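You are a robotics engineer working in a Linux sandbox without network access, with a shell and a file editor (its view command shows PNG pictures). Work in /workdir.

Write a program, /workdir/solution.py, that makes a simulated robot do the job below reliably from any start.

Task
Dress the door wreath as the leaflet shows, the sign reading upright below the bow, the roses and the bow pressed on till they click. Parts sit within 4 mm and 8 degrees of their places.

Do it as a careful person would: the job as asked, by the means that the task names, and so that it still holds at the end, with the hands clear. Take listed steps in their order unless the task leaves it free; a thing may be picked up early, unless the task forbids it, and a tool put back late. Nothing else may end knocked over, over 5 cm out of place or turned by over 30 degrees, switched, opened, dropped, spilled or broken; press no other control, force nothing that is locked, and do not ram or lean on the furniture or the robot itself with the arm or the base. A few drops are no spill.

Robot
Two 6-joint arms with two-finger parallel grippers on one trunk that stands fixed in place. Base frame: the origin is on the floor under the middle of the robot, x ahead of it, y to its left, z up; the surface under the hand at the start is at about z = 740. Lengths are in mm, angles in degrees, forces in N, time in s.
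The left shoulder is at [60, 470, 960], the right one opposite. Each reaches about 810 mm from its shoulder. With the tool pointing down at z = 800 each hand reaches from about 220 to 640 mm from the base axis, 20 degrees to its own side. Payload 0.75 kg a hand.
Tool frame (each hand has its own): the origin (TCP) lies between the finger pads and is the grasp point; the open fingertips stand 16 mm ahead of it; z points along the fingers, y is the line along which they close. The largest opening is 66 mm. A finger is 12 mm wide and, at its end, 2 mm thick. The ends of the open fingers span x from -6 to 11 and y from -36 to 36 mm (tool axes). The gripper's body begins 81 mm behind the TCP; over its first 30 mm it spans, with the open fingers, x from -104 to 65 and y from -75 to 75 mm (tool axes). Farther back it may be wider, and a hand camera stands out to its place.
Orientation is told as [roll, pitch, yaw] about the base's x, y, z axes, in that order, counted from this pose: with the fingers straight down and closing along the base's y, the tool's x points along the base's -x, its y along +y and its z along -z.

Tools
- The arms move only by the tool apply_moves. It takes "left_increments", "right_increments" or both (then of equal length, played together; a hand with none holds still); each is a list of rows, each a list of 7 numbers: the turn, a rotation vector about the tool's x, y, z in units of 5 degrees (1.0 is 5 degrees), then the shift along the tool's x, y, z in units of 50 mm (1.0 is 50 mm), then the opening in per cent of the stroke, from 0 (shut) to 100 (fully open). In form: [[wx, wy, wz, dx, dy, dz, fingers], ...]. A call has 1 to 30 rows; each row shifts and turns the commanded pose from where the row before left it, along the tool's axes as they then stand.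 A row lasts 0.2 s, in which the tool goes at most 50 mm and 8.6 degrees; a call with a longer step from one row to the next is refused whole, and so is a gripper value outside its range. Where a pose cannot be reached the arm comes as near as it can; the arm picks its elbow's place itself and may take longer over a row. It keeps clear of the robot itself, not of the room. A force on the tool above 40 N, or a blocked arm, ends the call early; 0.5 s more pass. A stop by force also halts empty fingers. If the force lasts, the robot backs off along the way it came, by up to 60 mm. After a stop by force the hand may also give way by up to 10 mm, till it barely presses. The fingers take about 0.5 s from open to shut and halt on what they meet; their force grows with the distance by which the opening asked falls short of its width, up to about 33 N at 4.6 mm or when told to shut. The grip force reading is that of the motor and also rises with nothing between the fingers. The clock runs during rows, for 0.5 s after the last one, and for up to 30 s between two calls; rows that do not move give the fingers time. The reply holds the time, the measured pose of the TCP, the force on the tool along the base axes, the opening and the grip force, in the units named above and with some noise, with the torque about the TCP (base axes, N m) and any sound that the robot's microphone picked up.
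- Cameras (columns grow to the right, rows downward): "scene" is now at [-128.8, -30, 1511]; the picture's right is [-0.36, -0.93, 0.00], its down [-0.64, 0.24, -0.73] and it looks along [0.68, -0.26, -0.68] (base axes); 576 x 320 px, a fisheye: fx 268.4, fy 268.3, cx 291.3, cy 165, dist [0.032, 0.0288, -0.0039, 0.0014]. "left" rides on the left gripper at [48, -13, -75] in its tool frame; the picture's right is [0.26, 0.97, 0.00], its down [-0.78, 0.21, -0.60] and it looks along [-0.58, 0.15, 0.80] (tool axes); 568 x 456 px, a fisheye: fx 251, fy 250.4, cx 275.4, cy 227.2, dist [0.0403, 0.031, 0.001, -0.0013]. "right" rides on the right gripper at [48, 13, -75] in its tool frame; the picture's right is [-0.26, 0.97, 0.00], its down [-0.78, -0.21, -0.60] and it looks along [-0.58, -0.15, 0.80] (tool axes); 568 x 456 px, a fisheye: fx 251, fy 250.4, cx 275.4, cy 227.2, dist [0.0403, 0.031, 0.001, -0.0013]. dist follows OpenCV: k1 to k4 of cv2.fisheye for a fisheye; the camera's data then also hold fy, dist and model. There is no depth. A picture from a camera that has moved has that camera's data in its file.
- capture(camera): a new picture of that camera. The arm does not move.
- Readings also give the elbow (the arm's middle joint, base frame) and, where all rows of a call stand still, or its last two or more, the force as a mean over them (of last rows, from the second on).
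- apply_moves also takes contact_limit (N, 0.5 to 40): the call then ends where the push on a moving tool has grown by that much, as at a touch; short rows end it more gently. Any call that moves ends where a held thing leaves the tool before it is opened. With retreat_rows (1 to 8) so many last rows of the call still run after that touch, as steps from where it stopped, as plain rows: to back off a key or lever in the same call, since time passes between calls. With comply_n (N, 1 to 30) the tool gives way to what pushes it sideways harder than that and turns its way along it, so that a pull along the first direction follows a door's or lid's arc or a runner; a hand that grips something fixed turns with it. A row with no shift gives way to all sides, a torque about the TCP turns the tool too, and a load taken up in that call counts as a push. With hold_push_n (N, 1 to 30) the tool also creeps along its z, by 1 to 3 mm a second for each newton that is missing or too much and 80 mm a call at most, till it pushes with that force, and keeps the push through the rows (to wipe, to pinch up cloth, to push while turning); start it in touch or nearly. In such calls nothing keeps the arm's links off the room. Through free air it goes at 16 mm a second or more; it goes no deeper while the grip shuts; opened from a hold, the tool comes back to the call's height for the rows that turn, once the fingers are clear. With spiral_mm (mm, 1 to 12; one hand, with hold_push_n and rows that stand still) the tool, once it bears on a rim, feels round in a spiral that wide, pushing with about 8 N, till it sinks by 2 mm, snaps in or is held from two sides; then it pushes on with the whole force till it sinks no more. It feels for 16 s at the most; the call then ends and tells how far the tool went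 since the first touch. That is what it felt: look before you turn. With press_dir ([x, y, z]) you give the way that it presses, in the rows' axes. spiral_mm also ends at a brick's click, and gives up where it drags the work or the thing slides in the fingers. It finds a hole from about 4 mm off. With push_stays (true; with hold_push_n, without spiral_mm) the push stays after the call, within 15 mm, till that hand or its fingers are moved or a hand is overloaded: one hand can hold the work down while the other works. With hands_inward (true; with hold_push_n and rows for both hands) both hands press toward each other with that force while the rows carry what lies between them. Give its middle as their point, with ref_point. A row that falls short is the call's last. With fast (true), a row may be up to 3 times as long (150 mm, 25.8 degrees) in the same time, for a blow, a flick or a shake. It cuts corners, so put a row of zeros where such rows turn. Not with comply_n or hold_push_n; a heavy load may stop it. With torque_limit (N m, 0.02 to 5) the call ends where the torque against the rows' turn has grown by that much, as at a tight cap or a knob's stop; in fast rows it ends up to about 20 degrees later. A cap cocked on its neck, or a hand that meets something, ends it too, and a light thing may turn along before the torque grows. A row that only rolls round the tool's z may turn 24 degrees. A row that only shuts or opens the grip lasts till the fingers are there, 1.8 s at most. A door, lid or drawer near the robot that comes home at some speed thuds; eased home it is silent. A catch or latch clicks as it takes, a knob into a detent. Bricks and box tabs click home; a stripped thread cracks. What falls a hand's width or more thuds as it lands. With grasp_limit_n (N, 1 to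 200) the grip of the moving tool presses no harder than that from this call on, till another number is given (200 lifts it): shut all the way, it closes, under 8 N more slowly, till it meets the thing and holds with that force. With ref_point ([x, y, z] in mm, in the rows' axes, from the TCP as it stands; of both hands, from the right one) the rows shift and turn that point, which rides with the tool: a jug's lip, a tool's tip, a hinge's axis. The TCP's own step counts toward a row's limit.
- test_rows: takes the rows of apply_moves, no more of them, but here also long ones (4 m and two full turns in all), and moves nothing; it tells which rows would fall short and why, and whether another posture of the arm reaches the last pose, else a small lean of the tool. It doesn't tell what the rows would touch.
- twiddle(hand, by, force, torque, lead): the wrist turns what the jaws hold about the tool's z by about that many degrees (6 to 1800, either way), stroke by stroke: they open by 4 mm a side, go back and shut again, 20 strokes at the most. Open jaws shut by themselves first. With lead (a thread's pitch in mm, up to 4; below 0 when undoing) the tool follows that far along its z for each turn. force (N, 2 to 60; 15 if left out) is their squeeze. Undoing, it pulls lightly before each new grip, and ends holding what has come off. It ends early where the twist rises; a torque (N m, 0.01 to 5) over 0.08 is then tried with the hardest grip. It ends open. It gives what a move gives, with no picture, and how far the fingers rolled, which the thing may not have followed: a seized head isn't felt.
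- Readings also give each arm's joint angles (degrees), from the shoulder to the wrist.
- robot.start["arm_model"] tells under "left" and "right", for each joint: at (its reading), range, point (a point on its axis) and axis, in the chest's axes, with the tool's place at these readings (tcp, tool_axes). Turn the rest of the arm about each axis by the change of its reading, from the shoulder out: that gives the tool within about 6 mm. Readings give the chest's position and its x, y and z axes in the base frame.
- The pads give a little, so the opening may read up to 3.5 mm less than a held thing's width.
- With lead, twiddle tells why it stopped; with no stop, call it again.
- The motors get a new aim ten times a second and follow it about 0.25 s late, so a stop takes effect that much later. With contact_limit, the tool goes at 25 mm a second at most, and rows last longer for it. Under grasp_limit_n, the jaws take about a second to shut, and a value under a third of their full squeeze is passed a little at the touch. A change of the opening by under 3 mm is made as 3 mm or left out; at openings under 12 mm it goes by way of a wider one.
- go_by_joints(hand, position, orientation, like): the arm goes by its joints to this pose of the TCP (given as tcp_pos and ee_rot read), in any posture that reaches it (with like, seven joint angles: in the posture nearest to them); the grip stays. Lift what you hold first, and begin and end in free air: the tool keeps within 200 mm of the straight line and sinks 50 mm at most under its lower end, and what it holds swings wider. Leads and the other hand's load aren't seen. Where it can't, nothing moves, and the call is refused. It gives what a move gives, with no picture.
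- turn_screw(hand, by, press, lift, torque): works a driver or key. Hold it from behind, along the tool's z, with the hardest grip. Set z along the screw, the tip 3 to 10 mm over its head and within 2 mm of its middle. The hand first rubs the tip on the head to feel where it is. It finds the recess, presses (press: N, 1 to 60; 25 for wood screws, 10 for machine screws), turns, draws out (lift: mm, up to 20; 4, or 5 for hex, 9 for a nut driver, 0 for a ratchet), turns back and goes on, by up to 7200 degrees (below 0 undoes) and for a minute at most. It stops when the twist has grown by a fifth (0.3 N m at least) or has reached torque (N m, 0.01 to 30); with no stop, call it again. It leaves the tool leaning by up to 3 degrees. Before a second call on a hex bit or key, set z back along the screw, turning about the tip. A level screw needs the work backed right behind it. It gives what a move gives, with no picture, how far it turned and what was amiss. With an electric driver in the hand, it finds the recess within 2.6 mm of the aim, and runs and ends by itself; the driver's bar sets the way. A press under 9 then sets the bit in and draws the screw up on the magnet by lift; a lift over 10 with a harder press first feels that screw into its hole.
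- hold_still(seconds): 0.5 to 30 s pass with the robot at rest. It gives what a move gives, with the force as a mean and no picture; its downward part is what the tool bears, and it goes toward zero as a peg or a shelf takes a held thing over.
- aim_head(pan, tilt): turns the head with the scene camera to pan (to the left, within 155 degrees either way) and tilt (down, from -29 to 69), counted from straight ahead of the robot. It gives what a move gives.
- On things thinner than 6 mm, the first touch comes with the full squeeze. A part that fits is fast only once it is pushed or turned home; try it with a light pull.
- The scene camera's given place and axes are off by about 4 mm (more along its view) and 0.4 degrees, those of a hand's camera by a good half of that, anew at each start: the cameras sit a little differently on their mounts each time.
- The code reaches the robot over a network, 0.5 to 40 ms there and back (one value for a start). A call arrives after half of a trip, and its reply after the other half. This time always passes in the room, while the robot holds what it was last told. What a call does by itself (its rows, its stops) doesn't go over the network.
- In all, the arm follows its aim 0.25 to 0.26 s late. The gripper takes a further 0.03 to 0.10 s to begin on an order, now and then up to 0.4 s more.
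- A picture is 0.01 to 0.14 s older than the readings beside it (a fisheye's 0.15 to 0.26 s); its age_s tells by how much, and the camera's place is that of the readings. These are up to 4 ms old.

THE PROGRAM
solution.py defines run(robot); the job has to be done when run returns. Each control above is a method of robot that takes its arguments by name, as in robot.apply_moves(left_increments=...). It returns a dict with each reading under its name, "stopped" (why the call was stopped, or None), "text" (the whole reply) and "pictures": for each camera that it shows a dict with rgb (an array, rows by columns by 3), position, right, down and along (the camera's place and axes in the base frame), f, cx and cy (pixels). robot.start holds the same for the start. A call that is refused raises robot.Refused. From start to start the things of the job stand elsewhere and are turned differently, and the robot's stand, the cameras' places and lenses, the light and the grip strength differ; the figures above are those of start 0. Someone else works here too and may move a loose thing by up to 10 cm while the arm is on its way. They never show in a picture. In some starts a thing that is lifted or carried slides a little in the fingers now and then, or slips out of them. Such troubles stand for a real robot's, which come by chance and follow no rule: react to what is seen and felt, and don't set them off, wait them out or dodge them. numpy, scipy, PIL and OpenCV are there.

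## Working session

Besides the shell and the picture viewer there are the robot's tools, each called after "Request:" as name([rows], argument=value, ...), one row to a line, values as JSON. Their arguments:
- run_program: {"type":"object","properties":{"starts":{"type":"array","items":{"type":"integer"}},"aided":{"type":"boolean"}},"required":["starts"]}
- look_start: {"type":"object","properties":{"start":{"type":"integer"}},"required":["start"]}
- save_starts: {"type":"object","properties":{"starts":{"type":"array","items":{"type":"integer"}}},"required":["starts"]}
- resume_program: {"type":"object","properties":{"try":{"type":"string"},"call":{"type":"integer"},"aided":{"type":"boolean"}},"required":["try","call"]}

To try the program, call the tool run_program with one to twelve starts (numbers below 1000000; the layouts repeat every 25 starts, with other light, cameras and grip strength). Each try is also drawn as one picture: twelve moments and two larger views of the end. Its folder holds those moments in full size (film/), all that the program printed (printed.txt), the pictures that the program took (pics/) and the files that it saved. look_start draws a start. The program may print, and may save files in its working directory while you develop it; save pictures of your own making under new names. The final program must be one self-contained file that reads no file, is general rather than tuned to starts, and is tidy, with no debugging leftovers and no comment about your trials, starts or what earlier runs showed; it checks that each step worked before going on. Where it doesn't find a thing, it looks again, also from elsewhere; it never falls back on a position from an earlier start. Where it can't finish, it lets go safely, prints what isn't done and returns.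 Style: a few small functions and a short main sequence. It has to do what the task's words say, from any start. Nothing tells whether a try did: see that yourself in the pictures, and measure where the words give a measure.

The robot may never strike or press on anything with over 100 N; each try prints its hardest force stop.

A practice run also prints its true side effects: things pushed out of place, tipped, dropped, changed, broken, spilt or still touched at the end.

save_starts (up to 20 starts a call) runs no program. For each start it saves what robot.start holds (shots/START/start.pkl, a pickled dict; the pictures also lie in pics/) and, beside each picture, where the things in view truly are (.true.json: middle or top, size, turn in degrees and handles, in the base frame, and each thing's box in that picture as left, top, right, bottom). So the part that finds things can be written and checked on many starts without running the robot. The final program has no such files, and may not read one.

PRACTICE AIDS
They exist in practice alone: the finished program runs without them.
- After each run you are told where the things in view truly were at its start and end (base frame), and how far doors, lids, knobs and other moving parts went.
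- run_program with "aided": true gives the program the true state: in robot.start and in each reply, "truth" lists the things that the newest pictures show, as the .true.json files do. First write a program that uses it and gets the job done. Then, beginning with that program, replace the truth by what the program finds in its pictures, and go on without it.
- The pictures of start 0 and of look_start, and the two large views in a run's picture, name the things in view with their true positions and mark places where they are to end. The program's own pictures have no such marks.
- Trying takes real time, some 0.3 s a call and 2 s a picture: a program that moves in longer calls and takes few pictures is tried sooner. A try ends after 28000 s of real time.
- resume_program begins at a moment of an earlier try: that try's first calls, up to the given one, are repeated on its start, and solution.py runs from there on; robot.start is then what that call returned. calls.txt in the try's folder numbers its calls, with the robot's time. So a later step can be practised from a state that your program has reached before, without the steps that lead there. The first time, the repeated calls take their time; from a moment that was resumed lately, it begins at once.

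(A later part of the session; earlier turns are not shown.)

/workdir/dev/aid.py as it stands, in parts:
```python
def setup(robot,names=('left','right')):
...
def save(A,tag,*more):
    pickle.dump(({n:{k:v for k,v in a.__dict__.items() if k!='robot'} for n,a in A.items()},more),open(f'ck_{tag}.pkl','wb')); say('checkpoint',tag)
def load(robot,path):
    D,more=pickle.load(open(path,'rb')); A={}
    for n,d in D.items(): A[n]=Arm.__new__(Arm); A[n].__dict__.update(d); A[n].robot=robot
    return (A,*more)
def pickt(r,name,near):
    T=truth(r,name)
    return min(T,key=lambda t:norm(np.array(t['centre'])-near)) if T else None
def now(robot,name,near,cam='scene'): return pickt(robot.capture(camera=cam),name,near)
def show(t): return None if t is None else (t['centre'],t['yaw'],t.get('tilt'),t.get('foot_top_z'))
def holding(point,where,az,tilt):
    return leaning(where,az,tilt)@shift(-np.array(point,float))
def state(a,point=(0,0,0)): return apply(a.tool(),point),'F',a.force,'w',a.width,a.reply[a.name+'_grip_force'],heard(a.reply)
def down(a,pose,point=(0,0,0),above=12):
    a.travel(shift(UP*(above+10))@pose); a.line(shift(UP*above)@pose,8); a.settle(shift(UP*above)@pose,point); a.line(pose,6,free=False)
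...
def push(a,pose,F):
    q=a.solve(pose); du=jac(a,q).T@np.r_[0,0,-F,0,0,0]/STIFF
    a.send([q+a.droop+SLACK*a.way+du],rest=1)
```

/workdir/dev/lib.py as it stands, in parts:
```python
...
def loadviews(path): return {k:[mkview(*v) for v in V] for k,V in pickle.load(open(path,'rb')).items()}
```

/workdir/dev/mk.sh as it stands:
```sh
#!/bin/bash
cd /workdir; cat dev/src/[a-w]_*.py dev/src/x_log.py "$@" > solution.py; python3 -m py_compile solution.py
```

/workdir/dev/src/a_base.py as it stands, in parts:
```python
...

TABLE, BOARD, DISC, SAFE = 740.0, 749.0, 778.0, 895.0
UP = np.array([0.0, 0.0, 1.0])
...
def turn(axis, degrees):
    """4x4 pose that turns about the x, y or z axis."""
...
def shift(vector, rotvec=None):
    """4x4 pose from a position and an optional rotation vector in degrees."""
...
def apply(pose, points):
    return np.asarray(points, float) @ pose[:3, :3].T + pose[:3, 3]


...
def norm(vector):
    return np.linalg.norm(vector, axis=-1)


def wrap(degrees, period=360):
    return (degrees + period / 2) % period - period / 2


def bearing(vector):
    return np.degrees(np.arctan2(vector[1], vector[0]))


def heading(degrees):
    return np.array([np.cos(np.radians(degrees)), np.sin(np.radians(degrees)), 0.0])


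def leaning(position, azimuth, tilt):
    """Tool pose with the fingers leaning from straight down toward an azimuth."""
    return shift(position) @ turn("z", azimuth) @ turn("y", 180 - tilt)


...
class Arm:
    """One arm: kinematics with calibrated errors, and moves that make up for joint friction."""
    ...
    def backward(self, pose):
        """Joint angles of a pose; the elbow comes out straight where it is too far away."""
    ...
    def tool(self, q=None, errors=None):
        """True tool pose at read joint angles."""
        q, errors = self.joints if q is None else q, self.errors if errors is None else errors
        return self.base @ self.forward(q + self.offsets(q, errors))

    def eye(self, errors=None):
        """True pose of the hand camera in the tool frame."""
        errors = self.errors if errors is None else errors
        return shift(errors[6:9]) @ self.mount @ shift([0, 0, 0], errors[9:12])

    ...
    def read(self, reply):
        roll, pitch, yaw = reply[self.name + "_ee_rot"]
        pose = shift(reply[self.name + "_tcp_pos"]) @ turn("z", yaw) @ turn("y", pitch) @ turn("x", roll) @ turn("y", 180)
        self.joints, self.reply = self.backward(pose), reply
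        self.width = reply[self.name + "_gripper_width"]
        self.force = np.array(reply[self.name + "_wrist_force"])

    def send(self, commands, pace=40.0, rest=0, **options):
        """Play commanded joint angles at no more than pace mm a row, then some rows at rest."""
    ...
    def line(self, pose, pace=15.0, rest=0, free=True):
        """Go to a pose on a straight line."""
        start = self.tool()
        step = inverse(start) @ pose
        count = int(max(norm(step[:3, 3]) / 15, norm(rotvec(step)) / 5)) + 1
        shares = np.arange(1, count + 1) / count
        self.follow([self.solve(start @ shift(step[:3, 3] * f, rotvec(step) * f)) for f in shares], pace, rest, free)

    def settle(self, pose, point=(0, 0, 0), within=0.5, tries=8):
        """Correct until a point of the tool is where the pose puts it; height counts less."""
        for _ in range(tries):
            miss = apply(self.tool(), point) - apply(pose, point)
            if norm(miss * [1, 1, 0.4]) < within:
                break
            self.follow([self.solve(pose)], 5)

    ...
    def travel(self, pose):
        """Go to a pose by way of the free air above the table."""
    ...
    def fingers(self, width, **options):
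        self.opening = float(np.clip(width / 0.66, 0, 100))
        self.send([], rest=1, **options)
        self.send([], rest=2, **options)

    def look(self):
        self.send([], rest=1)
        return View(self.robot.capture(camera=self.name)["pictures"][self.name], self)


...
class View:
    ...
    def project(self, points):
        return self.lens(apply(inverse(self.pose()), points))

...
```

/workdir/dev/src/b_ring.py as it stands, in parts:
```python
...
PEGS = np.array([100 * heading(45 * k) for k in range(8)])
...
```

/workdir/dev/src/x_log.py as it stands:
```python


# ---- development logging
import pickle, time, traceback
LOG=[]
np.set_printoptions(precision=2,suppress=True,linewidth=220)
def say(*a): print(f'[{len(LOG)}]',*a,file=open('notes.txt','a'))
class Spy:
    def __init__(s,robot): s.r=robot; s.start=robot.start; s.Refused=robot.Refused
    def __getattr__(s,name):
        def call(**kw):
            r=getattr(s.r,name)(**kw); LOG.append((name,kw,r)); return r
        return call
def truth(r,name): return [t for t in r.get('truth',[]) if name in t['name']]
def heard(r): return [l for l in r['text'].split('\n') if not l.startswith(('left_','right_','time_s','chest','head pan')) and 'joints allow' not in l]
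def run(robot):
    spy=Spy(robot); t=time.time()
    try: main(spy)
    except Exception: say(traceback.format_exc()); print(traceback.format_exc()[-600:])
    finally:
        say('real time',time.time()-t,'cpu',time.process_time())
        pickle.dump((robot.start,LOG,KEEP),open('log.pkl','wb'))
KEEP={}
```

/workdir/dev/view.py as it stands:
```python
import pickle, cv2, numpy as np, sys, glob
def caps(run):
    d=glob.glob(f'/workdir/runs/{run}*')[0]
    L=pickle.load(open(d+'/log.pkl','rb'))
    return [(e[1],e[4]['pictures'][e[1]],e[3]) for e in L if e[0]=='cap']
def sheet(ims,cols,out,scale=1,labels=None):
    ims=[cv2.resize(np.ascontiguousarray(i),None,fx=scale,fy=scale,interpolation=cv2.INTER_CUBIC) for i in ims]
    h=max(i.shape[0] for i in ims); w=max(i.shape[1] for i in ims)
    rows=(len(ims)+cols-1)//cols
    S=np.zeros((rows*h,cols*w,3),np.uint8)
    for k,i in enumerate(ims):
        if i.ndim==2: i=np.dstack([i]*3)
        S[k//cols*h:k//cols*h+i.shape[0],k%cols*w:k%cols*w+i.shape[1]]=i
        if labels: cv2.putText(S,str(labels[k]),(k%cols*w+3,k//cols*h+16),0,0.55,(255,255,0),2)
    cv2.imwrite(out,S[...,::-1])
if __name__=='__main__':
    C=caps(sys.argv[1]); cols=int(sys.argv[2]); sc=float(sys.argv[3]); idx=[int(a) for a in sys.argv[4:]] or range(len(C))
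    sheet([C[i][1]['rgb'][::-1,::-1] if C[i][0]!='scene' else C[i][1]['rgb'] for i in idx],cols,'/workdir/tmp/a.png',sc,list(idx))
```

View /workdir/tmp/a.png

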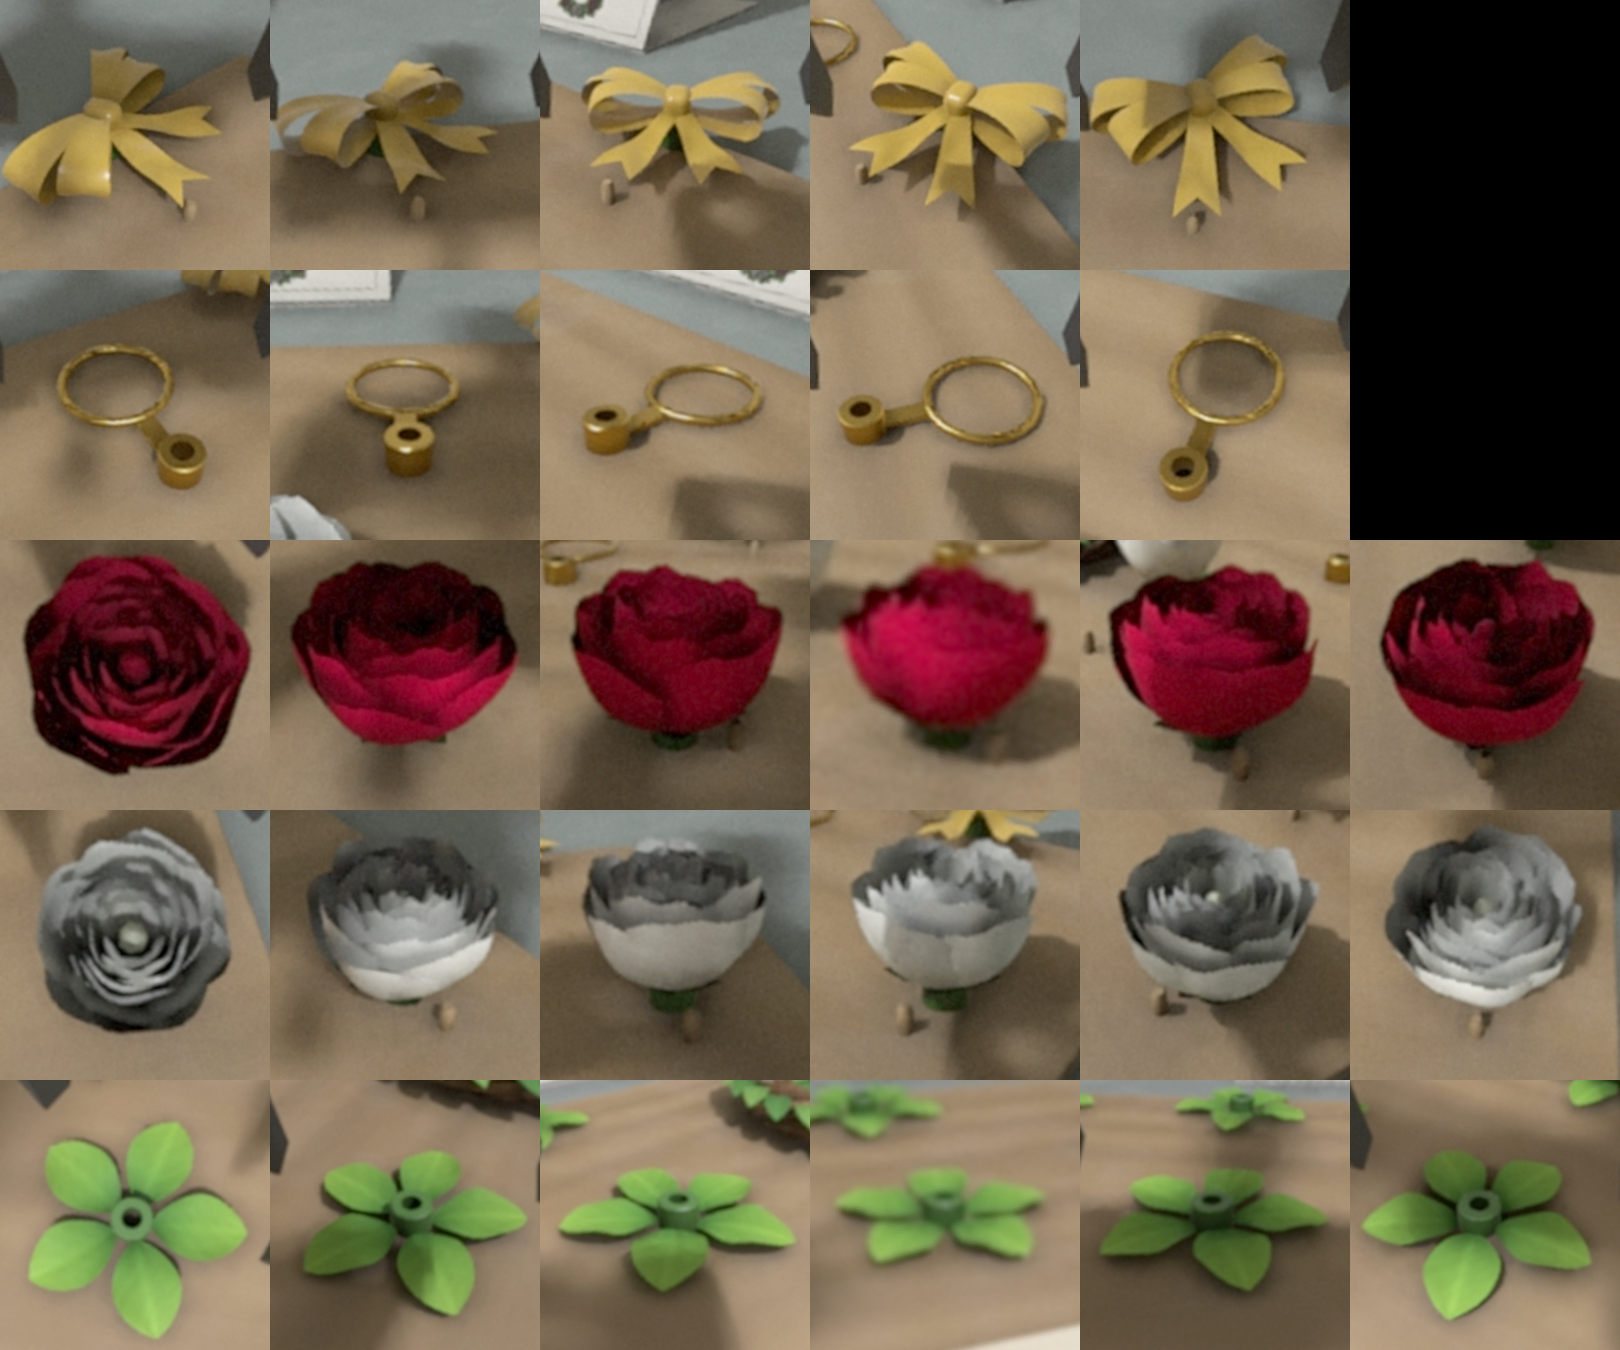

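```bash
cd /workdir; cat > tmp/t.py <<'E'
exec(open('/workdir/dev/lib.py').read())
import json
print(open('dev/truths.py').read()[:500])
for n in range(25):
    T=truth0(n); T=list(T.values()) if isinstance(T,dict) else T
    s=f'{n:2d}'
    for nm in('vine','bow','loop'):
        t=[t for t in T if nm in t['name']]
        if not t: s+=' | none'; continue
        t=t[0]; c=np.array(t['centre']); d=c-[60,-470,0]
        s+=f" | {nm} {c[0]:.0f},{c[1]:.0f},{c[2]:.0f} rR{norm(d[:2]):.0f} b{bearing(d):.0f}"+(f" up{wrap(t['yaw']+90):.0f} t{t.get('tilt')}" if nm!='vine' else '')
    print(s)
print([t for t in T if 'bow' in t['name']])
E
python3 tmp/t.py
```

```text
import json, pickle, glob, sys
def truth(n):
    th={}
    for c in ['scene','left','right']:
        for t in json.load(open(f'shots/{n}/pics/000_{c}.true.json'))['things']:
            th[(t['name'],tuple(t['centre']))]=t
    return list(th.values())
if __name__=='__main__':
  for n in range(25):
    s=pickle.load(open(f'shots/{n}/start.pkl','rb'))
    print('== start',n,s['left_tcp_pos'],s['right_tcp_pos'],s['head pan, tilt'], s['chest position'])
    d={}
    for t in truth(n):
        d.set
 0 | vine 490,-70,772 rR587 b43 | bow 665,-381,763 rR612 b8 up-91 t0 | loop 612,-270,754 rR587 b20 up0 t1
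 1 | vine 562,23,772 rR704 b44 | bow 674,-387,758 rR620 b8 up154 t33 | loop 652,-173,754 rR662 b27 up0 t1
 2 | vine 490,-70,772 rR587 b43 | bow 724,-299,754 rR686 b14 up163 t0 | loop 612,-270,754 rR587 b20 up0 t1
 3 | vine 490,80,772 rR698 b52 | bow 649,-258,763 rR626 b20 up135 t0 | loop 612,-120,754 rR654 b32 up0 t1
 4 | vine 533,-64,772 rR623 b41 | bow 704,-458,763 rR644 b1 up154 t0 | loop 652,-266,754 rR626 b19 up-1 t1
 5 | vine 413,27,772 rR610 b55 | bow 621,-275,763 rR594 b19 up54 t0 | loop 609,-132,754 rR645 b32 up19 t1
 6 | vine 440,80,772 rR669 b55 | bow 667,-282,754 rR635 b17 up-77 t0 | loop 562,-120,754 rR612 b35 up0 t1
 7 | vine 490,30,772 rR659 b49 | bow 654,-273,763 rR626 b18 up32 t0 | loop 612,-170,754 rR628 b29 up0 t1
 8 | vine 490,38,772 rR666 b50 | bow 656,-304,763 rR619 b16 up164 t0 | loop 611,-139,754 rR643 b31 up-145 t1
 9 | vine 490,-20,772 rR622 b46 | bow 708,-326,754 rR664 b13 up-58 t0 | loop 612,-220,754 rR606 b24 up0 t1
10 | vine 490,-20,772 rR622 b46 | bow 662,-395,763 rR607 b7 up-9 t0 | loop 612,-220,754 rR606 b24 up0 t1
11 | vine 448,-31,772 rR586 b49 | bow 764,-366,754 rR712 b8 up113 t0 | loop 612,-220,754 rR606 b24 up0 t1
12 | vine 503,-13,772 rR636 b46 | bow 747,-318,754 rR704 b12 up-5 t0 | loop 605,-220,754 rR600 b25 up-156 t1
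13 | vine 490,-20,772 rR622 b46 | bow 633,-332,763 rR589 b14 up-77 t0 | loop 612,-220,754 rR606 b24 up0 t1
14 | vine 490,30,772 rR659 b49 | bow 666,-346,763 rR619 b12 up-90 t0 | loop 612,-170,754 rR628 b29 up0 t1
15 | vine 490,80,772 rR698 b52 | bow 748,-226,754 rR730 b20 up-55 t0 | loop 600,-115,754 rR646 b33 up-28 t1
16 | vine 440,130,772 rR710 b58 | bow 592,-201,763 rR596 b27 up-10 t0 | loop 554,-62,754 rR641 b40 up138 t1
17 | vine 440,80,772 rR669 b55 | bow 697,-237,754 rR678 b20 up23 t0 | loop 612,-64,754 rR685 b36 up-73 t1
18 | vine 490,-70,772 rR587 b43 | bow 647,-458,763 rR587 b1 up54 t0 | loop 612,-270,754 rR587 b20 up0 t1
19 | vine 422,130,772 rR701 b59 | bow 683,-232,754 rR667 b21 up20 t0 | loop 620,68,754 rR777 b44 up1 t2
20 | vine 540,-20,772 rR658 b43 | bow 759,-387,754 rR704 b7 up-147 t0 | loop 662,-220,754 rR652 b23 up0 t1
21 | vine 422,10,772 rR601 b53 | bow 633,-316,763 rR593 b15 up36 t0 | loop 626,100,754 rR803 b45 up54 t1
22 | vine 490,30,772 rR659 b49 | bow 684,-319,764 rR642 b14 up-12 t48 | loop 597,-184,754 rR608 b28 up127 t1
23 | vine 516,114,772 rR741 b52 | bow 601,-172,763 rR618 b29 up0 t0 | loop 329,32,753 rR570 b62 up3 t0
24 | vine 490,30,772 rR659 b49 | bow 641,-376,764 rR589 b9 up-97 t48 | loop 612,-170,754 rR628 b29 up0 t1
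[{'name': 'gold bow', 'centre': [641.0, -376.0, 764.0], 'size': [83.0, 66.0, 28.0], 'yaw': 173.0, 'tilt': 48, 'foot_top_z': [730.0, 797.0], 'box': [212, 254, 237, 283]}]
```

```bash
cd /workdir; cat > tmp/v2.py <<'E'
exec(open('/workdir/dev/lib.py').read())
D=loadviews('runs/013_start7/views.pkl')
def grid(v,pose,z,half=55,n=440):
    a=np.linspace(half,-half,n); P=np.dstack([*np.meshgrid(a,a,indexing='ij'),np.full((n,n),z)])
    im=cv2.remap(v.rgb,v.project(apply(pose,P)).astype(np.float32),None,cv2.INTER_CUBIC); im=(255*(im/255.)**.7).astype(np.uint8)
    for k in range(-50,51,10):
        p=int(round((half-k)/(2*half)*(n-1))); c=(255,255,255) if k==0 else (90,90,90)
        im[p,::3]=c; im[::3,p]=c
    return im
pose=shift([654,-273,751])@turn('z',32)
ims=[grid(D['bow'][k],pose,z) for z in(22,10) for k in(0,2,3,4)]
pose=shift([612,-170,751])
ims+=[grid(D['loop'][k],pose,z) for k,z in((4,10),(3,10),(4,2),(3,2))]
sheet(ims,4,'tmp/a.png',.9)
E
python3 tmp/v2.py
```

```text
(no output)
```

View /workdir/tmp/a.png

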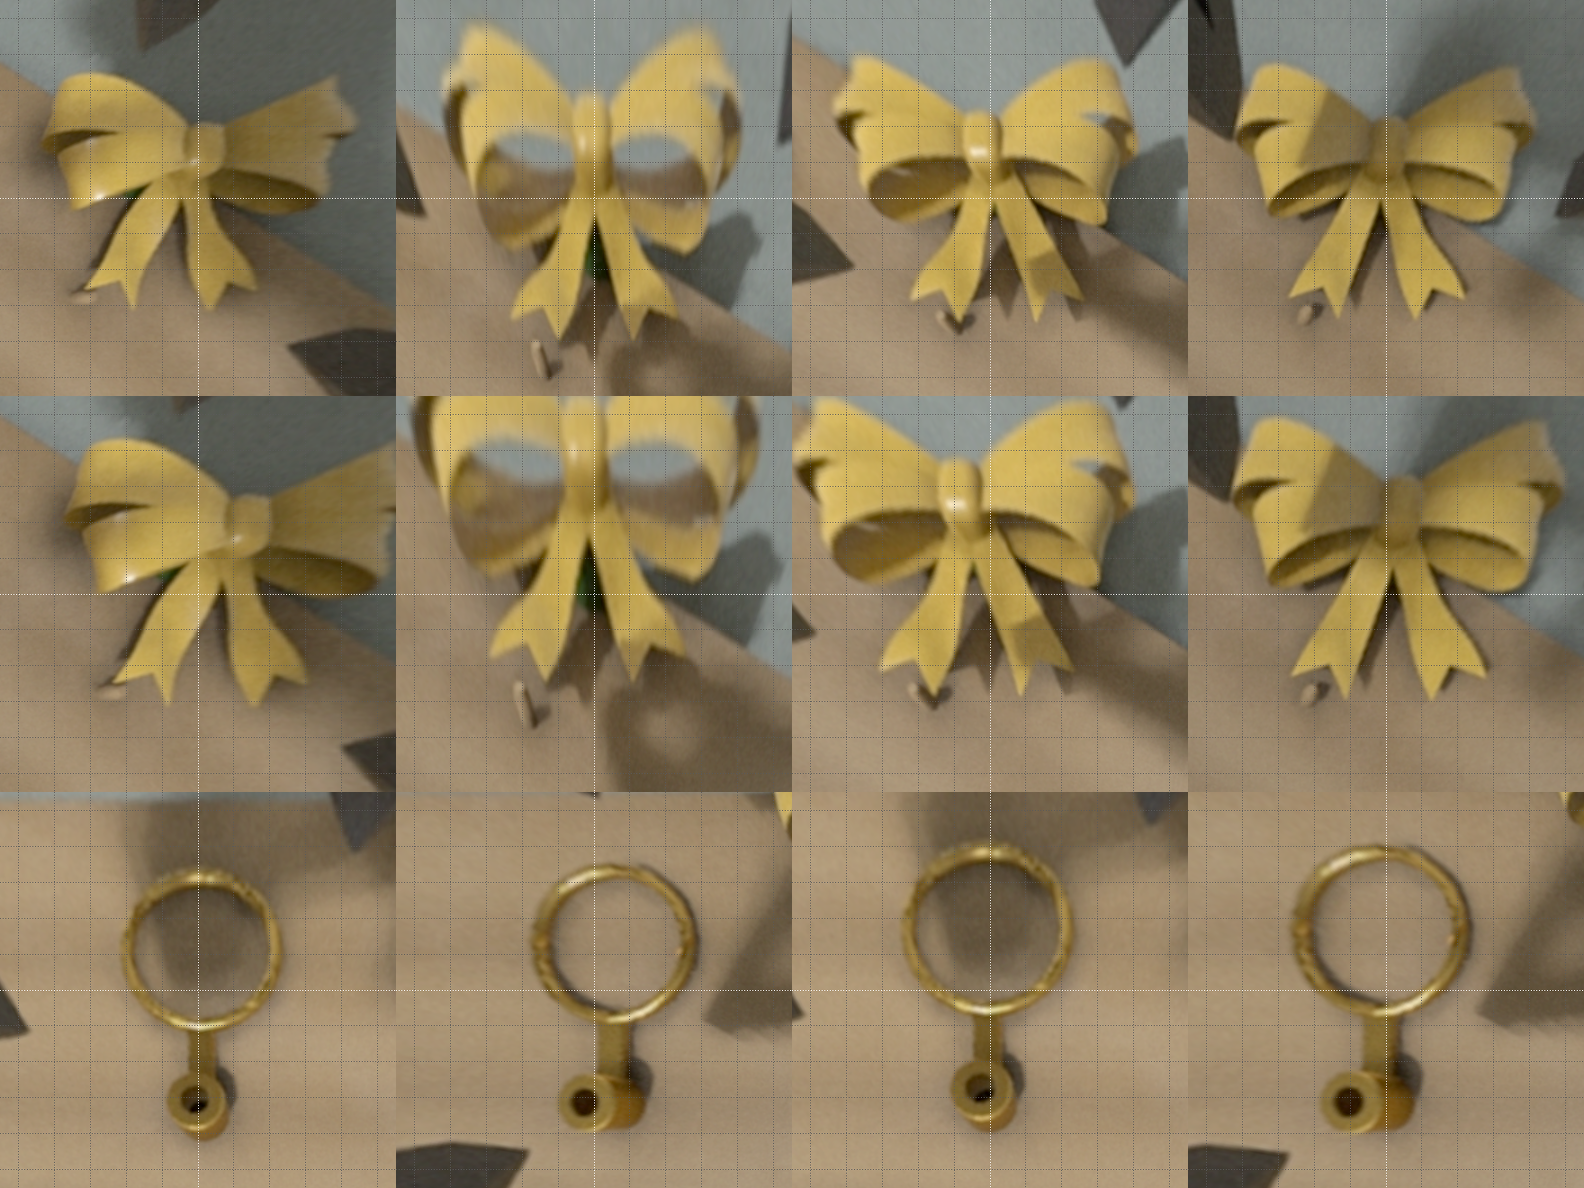

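```bash
cd /workdir; sed -i 's/740.0, 749.0, 778.0, 895.0/740.0, 749.0, 775.0, 895.0/' dev/src/a_base.py
cat > dev/e5.py <<'E'
def main(robot):
    A,ring=setup(robot); save(A,'cal',ring); a=A['right']; C=np.array([10.5,0,16]); G=np.array([6,0,11.])
    t=now(robot,'bow',[665,-381,763]); up=t['yaw']+90; k=np.array([*t['centre'][:2],BOARD])+9*heading(up); say(show(t))
    tr=lambda: show(pickt(a.reply,'bow',k))
    P=holding(G,k+UP*18,up+90,30)
    a.fingers(66); down(a,P,G,30); a.look(); say(*state(a,G),tr())
    a.fingers(0,grasp_limit_n=10); a.look(); say(*state(a,G),tr())
    a.line(shift(UP*40)@P); a.look(); say(*state(a,G),tr())
    peg=apply(ring,PEGS[6]); Q=holding(G,peg+UP*18,30,30)
    a.travel(shift(UP*40)@Q); a.line(shift(UP*27)@Q,6); a.settle(shift(UP*27)@Q,G); a.look(); say('over',peg,*state(a,G),tr())
    a.fingers(0,grasp_limit_n=25)
    for d in(18,14,10):
        a.line(shift(UP*d)@Q,4,free=False); say(d,*state(a,G),tr())
    for F in(6,12,18,24):
        push(a,shift(UP*10)@Q,F); say('F',F,*state(a,G),tr())
    a.look(); push(a,a.tool(),0); a.fingers(66); say(*state(a,G),tr()); a.line(shift(UP*60)@Q); a.look(); say(tr(),show(pickt(a.reply,'vine',peg))); save(A,'bow',ring)
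E
dev/mk.sh dev/aid.py dev/e5.py
```

```text
(no output)
```

Request:
run_program(starts=[0], aided=true)

```text
start 0: the program ran to its end; ended at 153 s after 122 calls; force stops 1, the hardest at 40 N; side effects: wr bow is still touched; picture: runs/014_start0/film.png
truly, at the start (base frame, mm): vine ring middle [490.0, -70.0, 772.0], turned -90.0 degrees; leaf rosette middle [638.0, 267.0, 754.0], turned 117.0 degrees; leaf rosette middle [617.0, 141.0, 754.0], turned -65.0 degrees; leaf rosette middle [496.0, 292.0, 754.0], turned 13.0 degrees; leaf rosette middle [504.0, 144.0, 754.0], turned -15.0 degrees; welcome sign middle [380.0, 195.0, 761.0], turned -90.0 degrees; hanging loop middle [612.0, -270.0, 754.0], turned -90.0 degrees; red rose head middle [365.0, -260.0, 771.0], turned -90.0 degrees; red rose head middle [412.0, -381.0, 771.0], turned 167.0 degrees; red rose head middle [587.0, -456.0, 771.0], turned -92.0 degrees; red rose head middle [511.0, -537.0, 762.0], turned -33.0 degrees; white rose head middle [526.0, -352.0, 769.0], turned -52.0 degrees; white rose head middle [437.0, -257.0, 769.0], turned -11.0 degrees; white rose head middle [399.0, -524.0, 760.0], turned 123.0 degrees; gold bow middle [665.0, -381.0, 763.0], turned 179.0 degrees; wreath board middle [495.0, -70.0, 749.0], turned -90.0 degrees
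truly, at the end (base frame, mm): vine ring middle [489.0, -71.0, 772.0], turned -90.0 degrees; leaf rosette middle [638.0, 267.0, 754.0], turned 117.0 degrees; leaf rosette middle [617.0, 141.0, 754.0], turned -65.0 degrees; leaf rosette middle [496.0, 292.0, 754.0], turned 13.0 degrees; leaf rosette middle [504.0, 144.0, 754.0], turned -15.0 degrees; welcome sign middle [380.0, 195.0, 761.0], turned -90.0 degrees; hanging loop middle [612.0, -270.0, 754.0], turned -90.0 degrees; red rose head middle [365.0, -260.0, 771.0], turned -90.0 degrees; red rose head middle [412.0, -381.0, 771.0], turned 167.0 degrees; red rose head middle [587.0, -456.0, 771.0], turned -92.0 degrees; red rose head middle [511.0, -537.0, 762.0], turned -33.0 degrees; white rose head middle [526.0, -352.0, 769.0], turned -52.0 degrees; white rose head middle [437.0, -257.0, 769.0], turned -11.0 degrees; white rose head middle [399.0, -524.0, 760.0], turned 123.0 degrees; gold bow middle [482.0, -157.0, 796.0], turned -149.0 degrees; wreath board middle [495.0, -70.0, 749.0], turned -90.0 degrees
    a.look(); push(a,a.tool(),0); a.fingers(66); say(*state(a,G),tr()); a.line(shift(UP*60)@Q); a.look(); say(tr(),show(pickt(a.reply,'vine',peg))); save(A,'bow',ring)
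    ~~~~~~^^
  File "solution.py", line 215, in look
    self.send([], rest=1)
    ~~~~~~~~~^^^^^^^^^^^^
  File "solution.py", line 159, in send
    raise Trouble(f"the {self.name} arm was stopped: {self.reply['stopped']}")
<run_path>.Trouble: the right arm was stopped: stopped in row 1 (right hand): the force on the tool passed its limit at 40 N (the readings are from after the stop); the commanded pose is now the measured one
```

```bash
cd /workdir; cut -c1-200 runs/014_start0/notes.txt | sed 's/\.0\b//g'
```

```text
[33] left [489.73 -69.98   0.2 ] [ 0.03 -0.01  0.21 -0.08 -0.08  1.57 -0.41 -0.8   0.97  0.03  0.14  0.11  0.05  0.03 -0.05] 0.8281437125748503
[75] right [487.38 -69.94  -0.2 ] [-0.97 -0.11  0.4   2.66  0.54  4.57 -0.2  -0.99  0.07  0.11  0.26  0.28 -0.11  0.21  0.06] 0.8070849338454972
[75] checkpoint cal
[76] ([665, -381, 763], 179, 0, [749, 777])
[91] [ 665.62 -391.04  768.41] F [2.3 1.  2.1] w 66.1 0 [] ([665, -381, 763], 179, 0, [749, 777])
[95] [ 663.76 -391.44  765.84] F [-2.4  0.5  2.9] w 19 9.5 [] ([665, -382, 760], 176, 22, [732, 788])
[98] [ 663.66 -391.56  804.34] F [ 1.4  0.2 -4.7] w 17.4 8.9 [] ([665, -382, 798], 179, 20, [770, 826])
[112] over [ 490. -170.  775.] [ 489.42 -170.23  818.41] F [-4.9 -3.7  0.9] w 17.4 8.7 [] ([485, -162, 812], -150, 20, [784, 840])
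[115] 18 [ 490.87 -168.13  813.41] F [-1.8 -1.1  4.7] w 16.5 20.1 [] ([486, -160, 807], -150, 18, [780, 834])
[116] 14 [ 491.92 -167.06  812.81] F [-4.1 -3.1  9.9] w 16.5 20.1 [] ([487, -158, 807], -149, 18, [780, 833])
[117] 10 [ 493.5  -165.06  812.31] F [-1.8  0.6 10.9] w 16.5 20.1 [] ([489, -156, 806], -149, 17, [780, 832])
[118] F 6 [ 493.6  -164.03  811.8 ] F [ 0.2  0.7 15.2] w 16.5 20 [] ([489, -155, 806], -149, 17, [780, 832])
[119] F 12 [ 493.08 -163.53  811.3 ] F [-1.1  0.3 20.7] w 16.5 20.4 [] ([488, -155, 806], -149, 17, [780, 831])
[120] F 18 [ 492.19 -162.42  810.92] F [ 0.3  1.  25.3] w 16.5 20.4 [] ([488, -154, 805], -149, 18, [779, 831])
[121] F 24 [ 491.27 -161.93  810.23] F [ 2.1  5.4 31.2] w 16.5 19.5 [] ([487, -153, 805], -149, 18, [779, 831])
[122] Traceback (most recent call last):
  File "solution.py", line 478, in run
    try: main(spy)
         ~~~~^^^^^
  File "solution.py", line 541, in main
    a.look(); push(a,a.tool(),0); a.fingers(66); say(*state(a,G),tr()); a.line(shift(UP*60)@Q); a.look(); say(tr(),show(pickt(a.reply,'vine',peg))); save(A,'bow',ring)
    ~~~~~~^^
  File "solution.py", line 215, in look
    self.send([], rest=1)
    ~~~~~~~~~^^^^^^^^^^^^
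  File "solution.py", line 159, in send
    raise Trouble(f"the {self.name} arm was stopped: {self.reply['stopped']}")
<run_path>.Trouble: the right arm was stopped: stopped in row 1 (right hand): the force on the tool passed its limit at 40 N (the readings are from after the stop); the commanded pose is now the measu

[122] real time 71.08355927467346 cpu 6.336433519
```

```bash
cd /workdir; cat >> dev/lib.py <<'E'
def runlog(tag): return pickle.load(open(glob.glob(f'/workdir/runs/{tag}_*')[0]+'/log.pkl','rb'))
def pics(tag):
    return {i+1:(kw['camera'],r['pictures'][kw['camera']]) for i,(n,kw,r) in enumerate(runlog(tag)[1]) if n=='capture'}
def showpics(tag,ids=None,cols=3,sc=1,box=None,gamma=.7):
    P=pics(tag); ids=[k for k in P if (ids is None or ids(k) if not isinstance(ids,list) else k in ids)]
    ims=[(255*((P[k][1]['rgb'] if P[k][0]=='scene' else P[k][1]['rgb'][::-1,::-1])/255.)**gamma).astype(np.uint8) for k in ids]
    if box: ims=[i[box[1]:box[3],box[0]:box[2]] for i in ims]
    sheet(ims,cols,'/workdir/tmp/a.png',sc,ids)
E
python3 -c "
exec(open('dev/lib.py').read())
showpics('014',lambda k:k>80,cols=4,sc=1.3,box=(130,110,430,400))"
```

```text
(no output)
```

View /workdir/tmp/a.png

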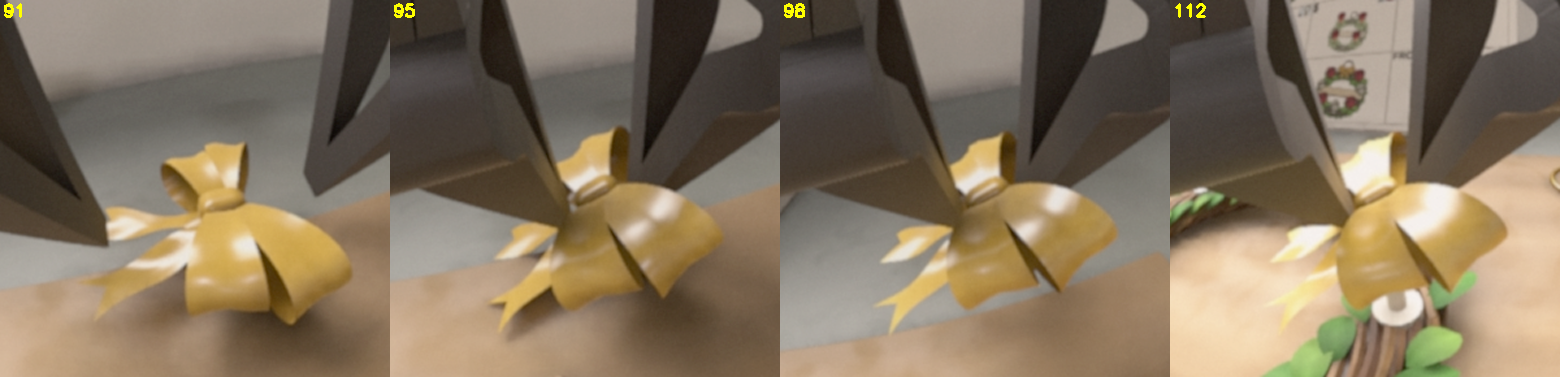

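```bash
cd /workdir; cat > dev/e6.py <<'E'
def main(robot):
    A,ring=load(robot,'/workdir/runs/014_start0/ck_cal.pkl'); a=A['right']; G=np.array([5,0,16.]); k=np.array([665,-381,763])
    tr=lambda: show(pickt(a.reply,'bow',k))
    a.fingers(66)
    for h,tilt in((30,14),(27,14),(24,14),(21,14),(18,14),(14,14),(10,14),(5,14)):
        t=now(robot,'bow',k); up=t['yaw']+90; k=np.array([*t['centre'][:2],BOARD])+9*heading(up)
        if t['tilt']>5: say('tipped',show(t)); break
        P=holding(G,k+UP*h,up+90,tilt)
        if h==30: down(a,P,G,30); a.fingers(40)
        a.line(P,5); a.settle(P,G)
        a.fingers(0,grasp_limit_n=5); a.look(); say(h,*state(a,G),tr())
        a.fingers(40); a.look(); say('   ',tr())
    a.line(shift(UP*60)@P)
E
dev/mk.sh dev/aid.py dev/e6.py
```

```text
(no output)
```

Request:
resume_program(try="014_start0", call=75, aided=true)

```text
start 0: the program ran to its end; ended at 221 s after 131 calls; force stops 0; side effects: none; picture: runs/015_start0/film.png
truly, at the start (base frame, mm): vine ring middle [490.0, -70.0, 772.0], turned -90.0 degrees; leaf rosette middle [638.0, 267.0, 754.0], turned 117.0 degrees; leaf rosette middle [617.0, 141.0, 754.0], turned -65.0 degrees; leaf rosette middle [496.0, 292.0, 754.0], turned 13.0 degrees; leaf rosette middle [504.0, 144.0, 754.0], turned -15.0 degrees; welcome sign middle [380.0, 195.0, 761.0], turned -90.0 degrees; hanging loop middle [612.0, -270.0, 754.0], turned -90.0 degrees; red rose head middle [365.0, -260.0, 771.0], turned -90.0 degrees; red rose head middle [412.0, -381.0, 771.0], turned 167.0 degrees; red rose head middle [587.0, -456.0, 771.0], turned -92.0 degrees; red rose head middle [511.0, -537.0, 762.0], turned -33.0 degrees; white rose head middle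 [526.0, -352.0, 769.0], turned -52.0 degrees; white rose head middle [437.0, -257.0, 769.0], turned -11.0 degrees; white rose head middle [399.0, -524.0, 760.0], turned 123.0 degrees; gold bow middle [665.0, -381.0, 763.0], turned 179.0 degrees; wreath board middle [495.0, -70.0, 749.0], turned -90.0 degrees
truly, at the end (base frame, mm): vine ring middle [490.0, -70.0, 772.0], turned -90.0 degrees; leaf rosette middle [638.0, 267.0, 754.0], turned 117.0 degrees; leaf rosette middle [617.0, 141.0, 754.0], turned -65.0 degrees; leaf rosette middle [496.0, 292.0, 754.0], turned 13.0 degrees; leaf rosette middle [504.0, 144.0, 754.0], turned -15.0 degrees; welcome sign middle [380.0, 195.0, 761.0], turned -90.0 degrees; hanging loop middle [612.0, -270.0, 754.0], turned -90.0 degrees; red rose head middle [365.0, -260.0, 771.0], turned -90.0 degrees; red rose head middle [412.0, -381.0, 771.0], turned 167.0 degrees; red rose head middle [587.0, -456.0, 771.0], turned -92.0 degrees; red rose head middle [511.0, -537.0, 762.0], turned -33.0 degrees; white rose head middle [526.0, -352.0, 769.0], turned -52.0 degrees; white rose head middle [437.0, -257.0, 769.0], turned -11.0 degrees; white rose head middle [399.0, -524.0, 760.0], turned 123.0 degrees; gold bow middle [664.0, -384.0, 763.0], turned -177.0 degrees; folded pink t-shirt middle [495.0, 475.0, 771.0], turned -89.0 degrees
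```

```bash
cd /workdir; cut -c1-200 runs/015_start0/notes.txt | sed 's/\.0\b//g'
```

```text
[29] 30 [ 664.86 -390.96  779.77] F [ 8.2  1.1 -3. ] w 0.3 0.1 [] ([665, -381, 763], 179, 0, [749, 777])
[33]     ([665, -381, 763], 179, 0, [749, 777])
[47] 27 [ 665.68 -392.63  775.65] F [-1.4 -0.5  3.8] w 3.1 3.7 [] ([666, -378, 761], -180, 12, [740, 783])
[51]     ([666, -381, 763], -178, 0, [749, 777])
[64] 24 [ 666.49 -390.73  774.38] F [10.1  1.9 -0.1] w 13.7 4.9 [] ([665, -379, 764], -178, 2, [749, 779])
[68]     ([666, -380, 763], -178, 0, [749, 777])
[82] 21 [ 668.4  -388.32  774.13] F [9.7 1.  0. ] w 13.4 6.3 [] ([666, -377, 764], -178, 3, [748, 780])
[86]     ([666, -378, 763], -178, 0, [749, 777])
[92] 18 [ 667.54 -385.48  766.44] F [-0.1  0.2  1.9] w 14 4.8 [] ([666, -374, 763], -177, 0, [749, 777])
[96]     ([666, -374, 763], -177, 0, [749, 777])
[107] 14 [ 666.76 -382.25  765.22] F [3.4 0.  0.2] w 15.7 5.9 [] ([666, -372, 762], -177, 13, [739, 785])
[111]     ([667, -375, 763], -177, 0, [749, 777])
[125] 10 [ 666.46 -384.59  757.34] F [-6.2 -1.9  2.6] w 29.1 5.2 [] ([665, -379, 760], -179, 19, [732, 789])
[129]     ([665, -380, 761], -178, 16, [735, 787])
[130] tipped ([665, -380, 761], -178, 16, [735, 787])
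[131] real time 52.89744997024536 cpu 2.029342364
```

```bash
cd /workdir; cat > tmp/t.py <<'E'
exec(open('/workdir/dev/lib.py').read())
D,more=pickle.load(open('runs/014_start0/ck_cal.pkl','rb')); a=Arm.__new__(Arm); a.__dict__.update(D['right'])
s,L,K=runlog('015'); sent=a.sent
for i,(n,kw,r) in enumerate(L):
    if n!='apply_moves': continue
    for row in kw['right_increments']: sent=sent@shift(np.array(row[3:6])*50,np.array(row[:3])*5)
    a.read(r)
    if 52<=i+1<=80: print(i+1,len(kw['right_increments']),apply(a.tool(),[5,0,16]),'q',a.joints,'du',a.backward(sent)-a.joints,a.force[2])
E
python3 tmp/t.py
```

```text
53 2 [ 667.01 -389.65  774.36] q [ 9.04 54.26 55.4  -4.67 55.33  2.79] du [-0.12 -0.07  1.01  0.17 -0.57 -0.15] 2.3
54 2 [ 665.03 -389.64  772.04] q [ 8.99 54.48 55.33 -4.38 55.77  2.55] du [-0.12 -0.16  0.45  0.03 -0.6  -0.15] 1.4
55 2 [ 665.32 -390.1   771.61] q [ 9.   54.58 55.23 -4.6  55.78  2.59] du [-0.16 -0.28  0.5  -0.04 -0.98 -0.26] 1.8
56 2 [ 667.62 -389.96  772.67] q [ 8.99 54.55 55.18 -4.62 55.26  2.63] du [-0.18 -2.05  0.58  0.32 -0.61 -0.4 ] -3.7
57 2 [ 666.96 -389.9   772.9 ] q [ 8.97 54.54 55.12 -4.51 55.53  2.63] du [-0.18 -2.11  1.25  0.33 -0.43 -0.53] -3.9
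58 2 [ 666.85 -389.9   773.1 ] q [ 8.98 54.49 55.16 -4.51 55.53  2.63] du [-0.2  -2.13  1.31  0.36 -0.4  -0.66] -4.0
59 2 [ 665.58 -389.04  772.95] q [ 8.99 54.44 55.25 -4.23 55.76  1.99] du [-0.23 -2.12  1.3   0.12 -0.6  -0.15] -4.1
60 2 [ 666.28 -389.53  773.34] q [ 8.92 54.31 55.47 -4.17 55.37  2.1 ] du [-0.17 -1.99  1.09 -0.34 -0.58  0.31] -3.3
61 1 [ 666.49 -390.74  773.98] q [ 8.91 54.19 55.61 -4.53 55.27  2.31] du [-0.17 -1.87  0.95  0.03 -0.48  0.1 ] -0.2
62 2 [ 666.49 -390.74  774.18] q [ 8.91 54.17 55.6  -4.53 55.29  2.3 ] du [-0.17 -1.85  0.95  0.02 -0.51  0.1 ] -0.9
63 1 [ 666.49 -390.73  774.38] q [ 8.91 54.15 55.6  -4.53 55.31  2.3 ] du [-0.17 -1.83  0.96  0.02 -0.53  0.1 ] -0.1
65 1 [ 666.82 -390.64  774.58] q [ 8.91 54.14 55.61 -4.54 55.22  2.32] du [-0.17 -1.81  0.95  0.03 -0.44  0.09] -2.4
66 2 [ 666.82 -390.64  774.68] q [ 8.91 54.13 55.61 -4.54 55.23  2.31] du [-0.17 -1.8   0.95  0.03 -0.45  0.09] -3.1
67 1 [ 666.82 -390.64  774.88] q [ 8.91 54.11 55.6  -4.54 55.25  2.31] du [-0.17 -1.79  0.96  0.03 -0.47  0.09] -2.6
70 3 [ 665.86 -389.85  772.13] q [ 8.91 54.32 55.7  -4.24 55.15  2.34] du [ 0.16  0.1   0.17 -0.27 -0.52  0.44] 1.5
71 2 [ 665.4  -389.84  771.35] q [ 8.92 54.45 55.57 -4.23 55.35  2.33] du [ 0.26  0.28 -0.02 -0.7  -0.39  0.61] 0.9
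72 2 [ 665.66 -389.16  767.92] q [ 9.09 54.95 55.26 -4.62 55.28  2.63] du [ 0.19 -0.01  0.08 -0.49 -0.61  0.49] 1.5
73 2 [ 668.29 -388.58  771.96] q [ 9.15 54.92 54.56 -4.74 55.61  2.73] du [ 0.11 -1.82  0.77 -0.04 -0.95  0.11] -3.4
74 2 [ 667.69 -388.48  770.08] q [ 9.13 54.94 54.9  -4.64 55.25  2.68] du [-0.14 -1.96  1.46  0.03 -0.82  0.05] -3.2
75 2 [ 666.62 -388.57  769.1 ] q [ 9.14 54.94 55.08 -4.64 55.27  2.68] du [-0.19 -2.08  1.53  0.13 -0.83 -0.02] -2.4
76 2 [ 665.45 -389.17  767.71] q [ 9.1  54.93 55.35 -4.66 55.22  2.76] du [-0.21 -2.2   1.38  0.25 -0.78 -0.18] -3.6
77 2 [ 665.15 -389.    769.68] q [ 8.97 54.74 55.3  -4.12 55.53  2.3 ] du [-0.11 -2.13  0.83 -0.17 -0.81  0.15] -3.3
78 2 [ 667.44 -388.72  772.65] q [ 9.15 54.47 55.35 -4.78 55.07  2.79] du [-0.03 -1.85  0.74 -0.02 -0.77  0.1 ] -3.2
79 1 [ 667.87 -388.41  773.84] q [ 9.17 54.4  55.28 -4.78 55.13  2.81] du [-0.05 -1.78  0.82 -0.01 -0.83  0.07] -0.7
80 2 [ 667.97 -388.41  774.14] q [ 9.17 54.4  55.22 -4.78 55.18  2.8 ] du [-0.05 -1.77  0.88 -0.02 -0.88  0.08] -0.1
```

```bash
cd /workdir; cat > dev/e7.py <<'E'
def main(robot):
    A,ring=load(robot,'/workdir/runs/014_start0/ck_cal.pkl'); a=A['right']; D={}
    a.travel(leaning([665,-390,840],0,25))
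    for j,st in((4,.1),(2,.1),(0,.05),(3,.15),(1,.2)):
        u=a.backward(a.sent); R=[]
        for s in [0]*3+[1]*14+[0]*2+[-1]*14+[0]*2:
            u=u+np.eye(6)[j]*st*s
            a.send([u] if s else [],rest=0 if s else 1); R.append((u,a.joints,a.reply['right_joint angles']))
        D[j]=R
    KEEP['D']=D
E
dev/mk.sh dev/aid.py dev/e7.py
```

```text
(no output)
```

Request:
resume_program(try="014_start0", call=75)

```text
start 0: the program ran to its end; ended at 234 s after 177 calls; force stops 0; side effects: none; picture: runs/016_start0/film.png
truly, at the start (base frame, mm): vine ring middle [490.0, -70.0, 772.0], turned -90.0 degrees; leaf rosette middle [638.0, 267.0, 754.0], turned 117.0 degrees; leaf rosette middle [617.0, 141.0, 754.0], turned -65.0 degrees; leaf rosette middle [496.0, 292.0, 754.0], turned 13.0 degrees; leaf rosette middle [504.0, 144.0, 754.0], turned -15.0 degrees; welcome sign middle [380.0, 195.0, 761.0], turned -90.0 degrees; hanging loop middle [612.0, -270.0, 754.0], turned -90.0 degrees; red rose head middle [365.0, -260.0, 771.0], turned -90.0 degrees; red rose head middle [412.0, -381.0, 771.0], turned 167.0 degrees; red rose head middle [587.0, -456.0, 771.0], turned -92.0 degrees; red rose head middle [511.0, -537.0, 762.0], turned -33.0 degrees; white rose head middle [526.0, -352.0, 769.0], turned -52.0 degrees; white rose head middle [437.0, -257.0, 769.0], turned -11.0 degrees; white rose head middle [399.0, -524.0, 760.0], turned 123.0 degrees; gold bow middle [665.0, -381.0, 763.0], turned 179.0 degrees; wreath board middle [495.0, -70.0, 749.0], turned -90.0 degrees
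truly, at the end (base frame, mm): vine ring middle [490.0, -70.0, 772.0], turned -90.0 degrees; leaf rosette middle [638.0, 267.0, 754.0], turned 117.0 degrees; leaf rosette middle [617.0, 141.0, 754.0], turned -65.0 degrees; leaf rosette middle [496.0, 292.0, 754.0], turned 13.0 degrees; leaf rosette middle [504.0, 144.0, 754.0], turned -15.0 degrees; welcome sign middle [380.0, 195.0, 761.0], turned -90.0 degrees; hanging loop middle [612.0, -270.0, 754.0], turned -90.0 degrees; red rose head middle [365.0, -260.0, 771.0], turned -90.0 degrees; red rose head middle [412.0, -381.0, 771.0], turned 167.0 degrees; red rose head middle [587.0, -456.0, 771.0], turned -92.0 degrees; red rose head middle [511.0, -537.0, 762.0], turned -33.0 degrees; white rose head middle [526.0, -352.0, 769.0], turned -52.0 degrees; white rose head middle [437.0, -257.0, 769.0], turned -11.0 degrees; white rose head middle [399.0, -524.0, 760.0], turned 123.0 degrees; gold bow middle [665.0, -381.0, 763.0], turned 179.0 degrees; folded pink t-shirt middle [495.0, 475.0, 771.0], turned -89.0 degrees
```

```bash
cd /workdir; cat > tmp/t.py <<'E'
exec(open('/workdir/dev/lib.py').read())
D=runlog('016')[2]['D']
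im=np.full((1000,1500,3),255,np.uint8); cols=[(255,0,0),(0,160,0),(0,0,255),(200,150,0),(200,0,200),(0,180,180)]
for k,(j,R) in enumerate(D.items()):
    R=np.array(R); x0,y0=(k%3)*500+10,(k//3)*500+380
    cv2.putText(im,f'joint {j}',(x0,y0-350),0,.7,(0,0,0),2)
    for g in np.arange(-.5,1.6,.5): cv2.line(im,(x0,int(y0-g*200)),(x0+480,int(y0-g*200)),(220,220,220),1)
    sc=100 if j==1 else 200
    cv2.polylines(im,[np.c_[x0+np.arange(len(R))*13.5,y0-(R[:,0,j]-R[0,0,j])*sc].astype(np.int32)],False,(0,0,0),1)
    for m in range(6): cv2.polylines(im,[np.c_[x0+np.arange(len(R))*13.5,y0-(R[:,1,m]-R[0,1,m])*sc].astype(np.int32)],False,cols[m],2)
for m in range(6): cv2.putText(im,f'q{m}',(1100,600+30*m),0,.7,cols[m],2)
cv2.imwrite('tmp/a.png',im[...,::-1])
E
python3 tmp/t.py
```

```text
Traceback (most recent call last):
  File "/workdir/tmp/t.py", line 5, in <module>
    R=np.array(R); x0,y0=(k%3)*500+10,(k//3)*500+380
ValueError: setting an array element with a sequence. The requested array has an inhomogeneous shape after 2 dimensions. The detected shape was (35, 3) + inhomogeneous part.
```

```bash
cd /workdir; sed -i 's/R=np.array(R);/R=np.array([r[:2] for r in R]);/' tmp/t.py; python3 tmp/t.py && echo ok
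```

```text
ok
```

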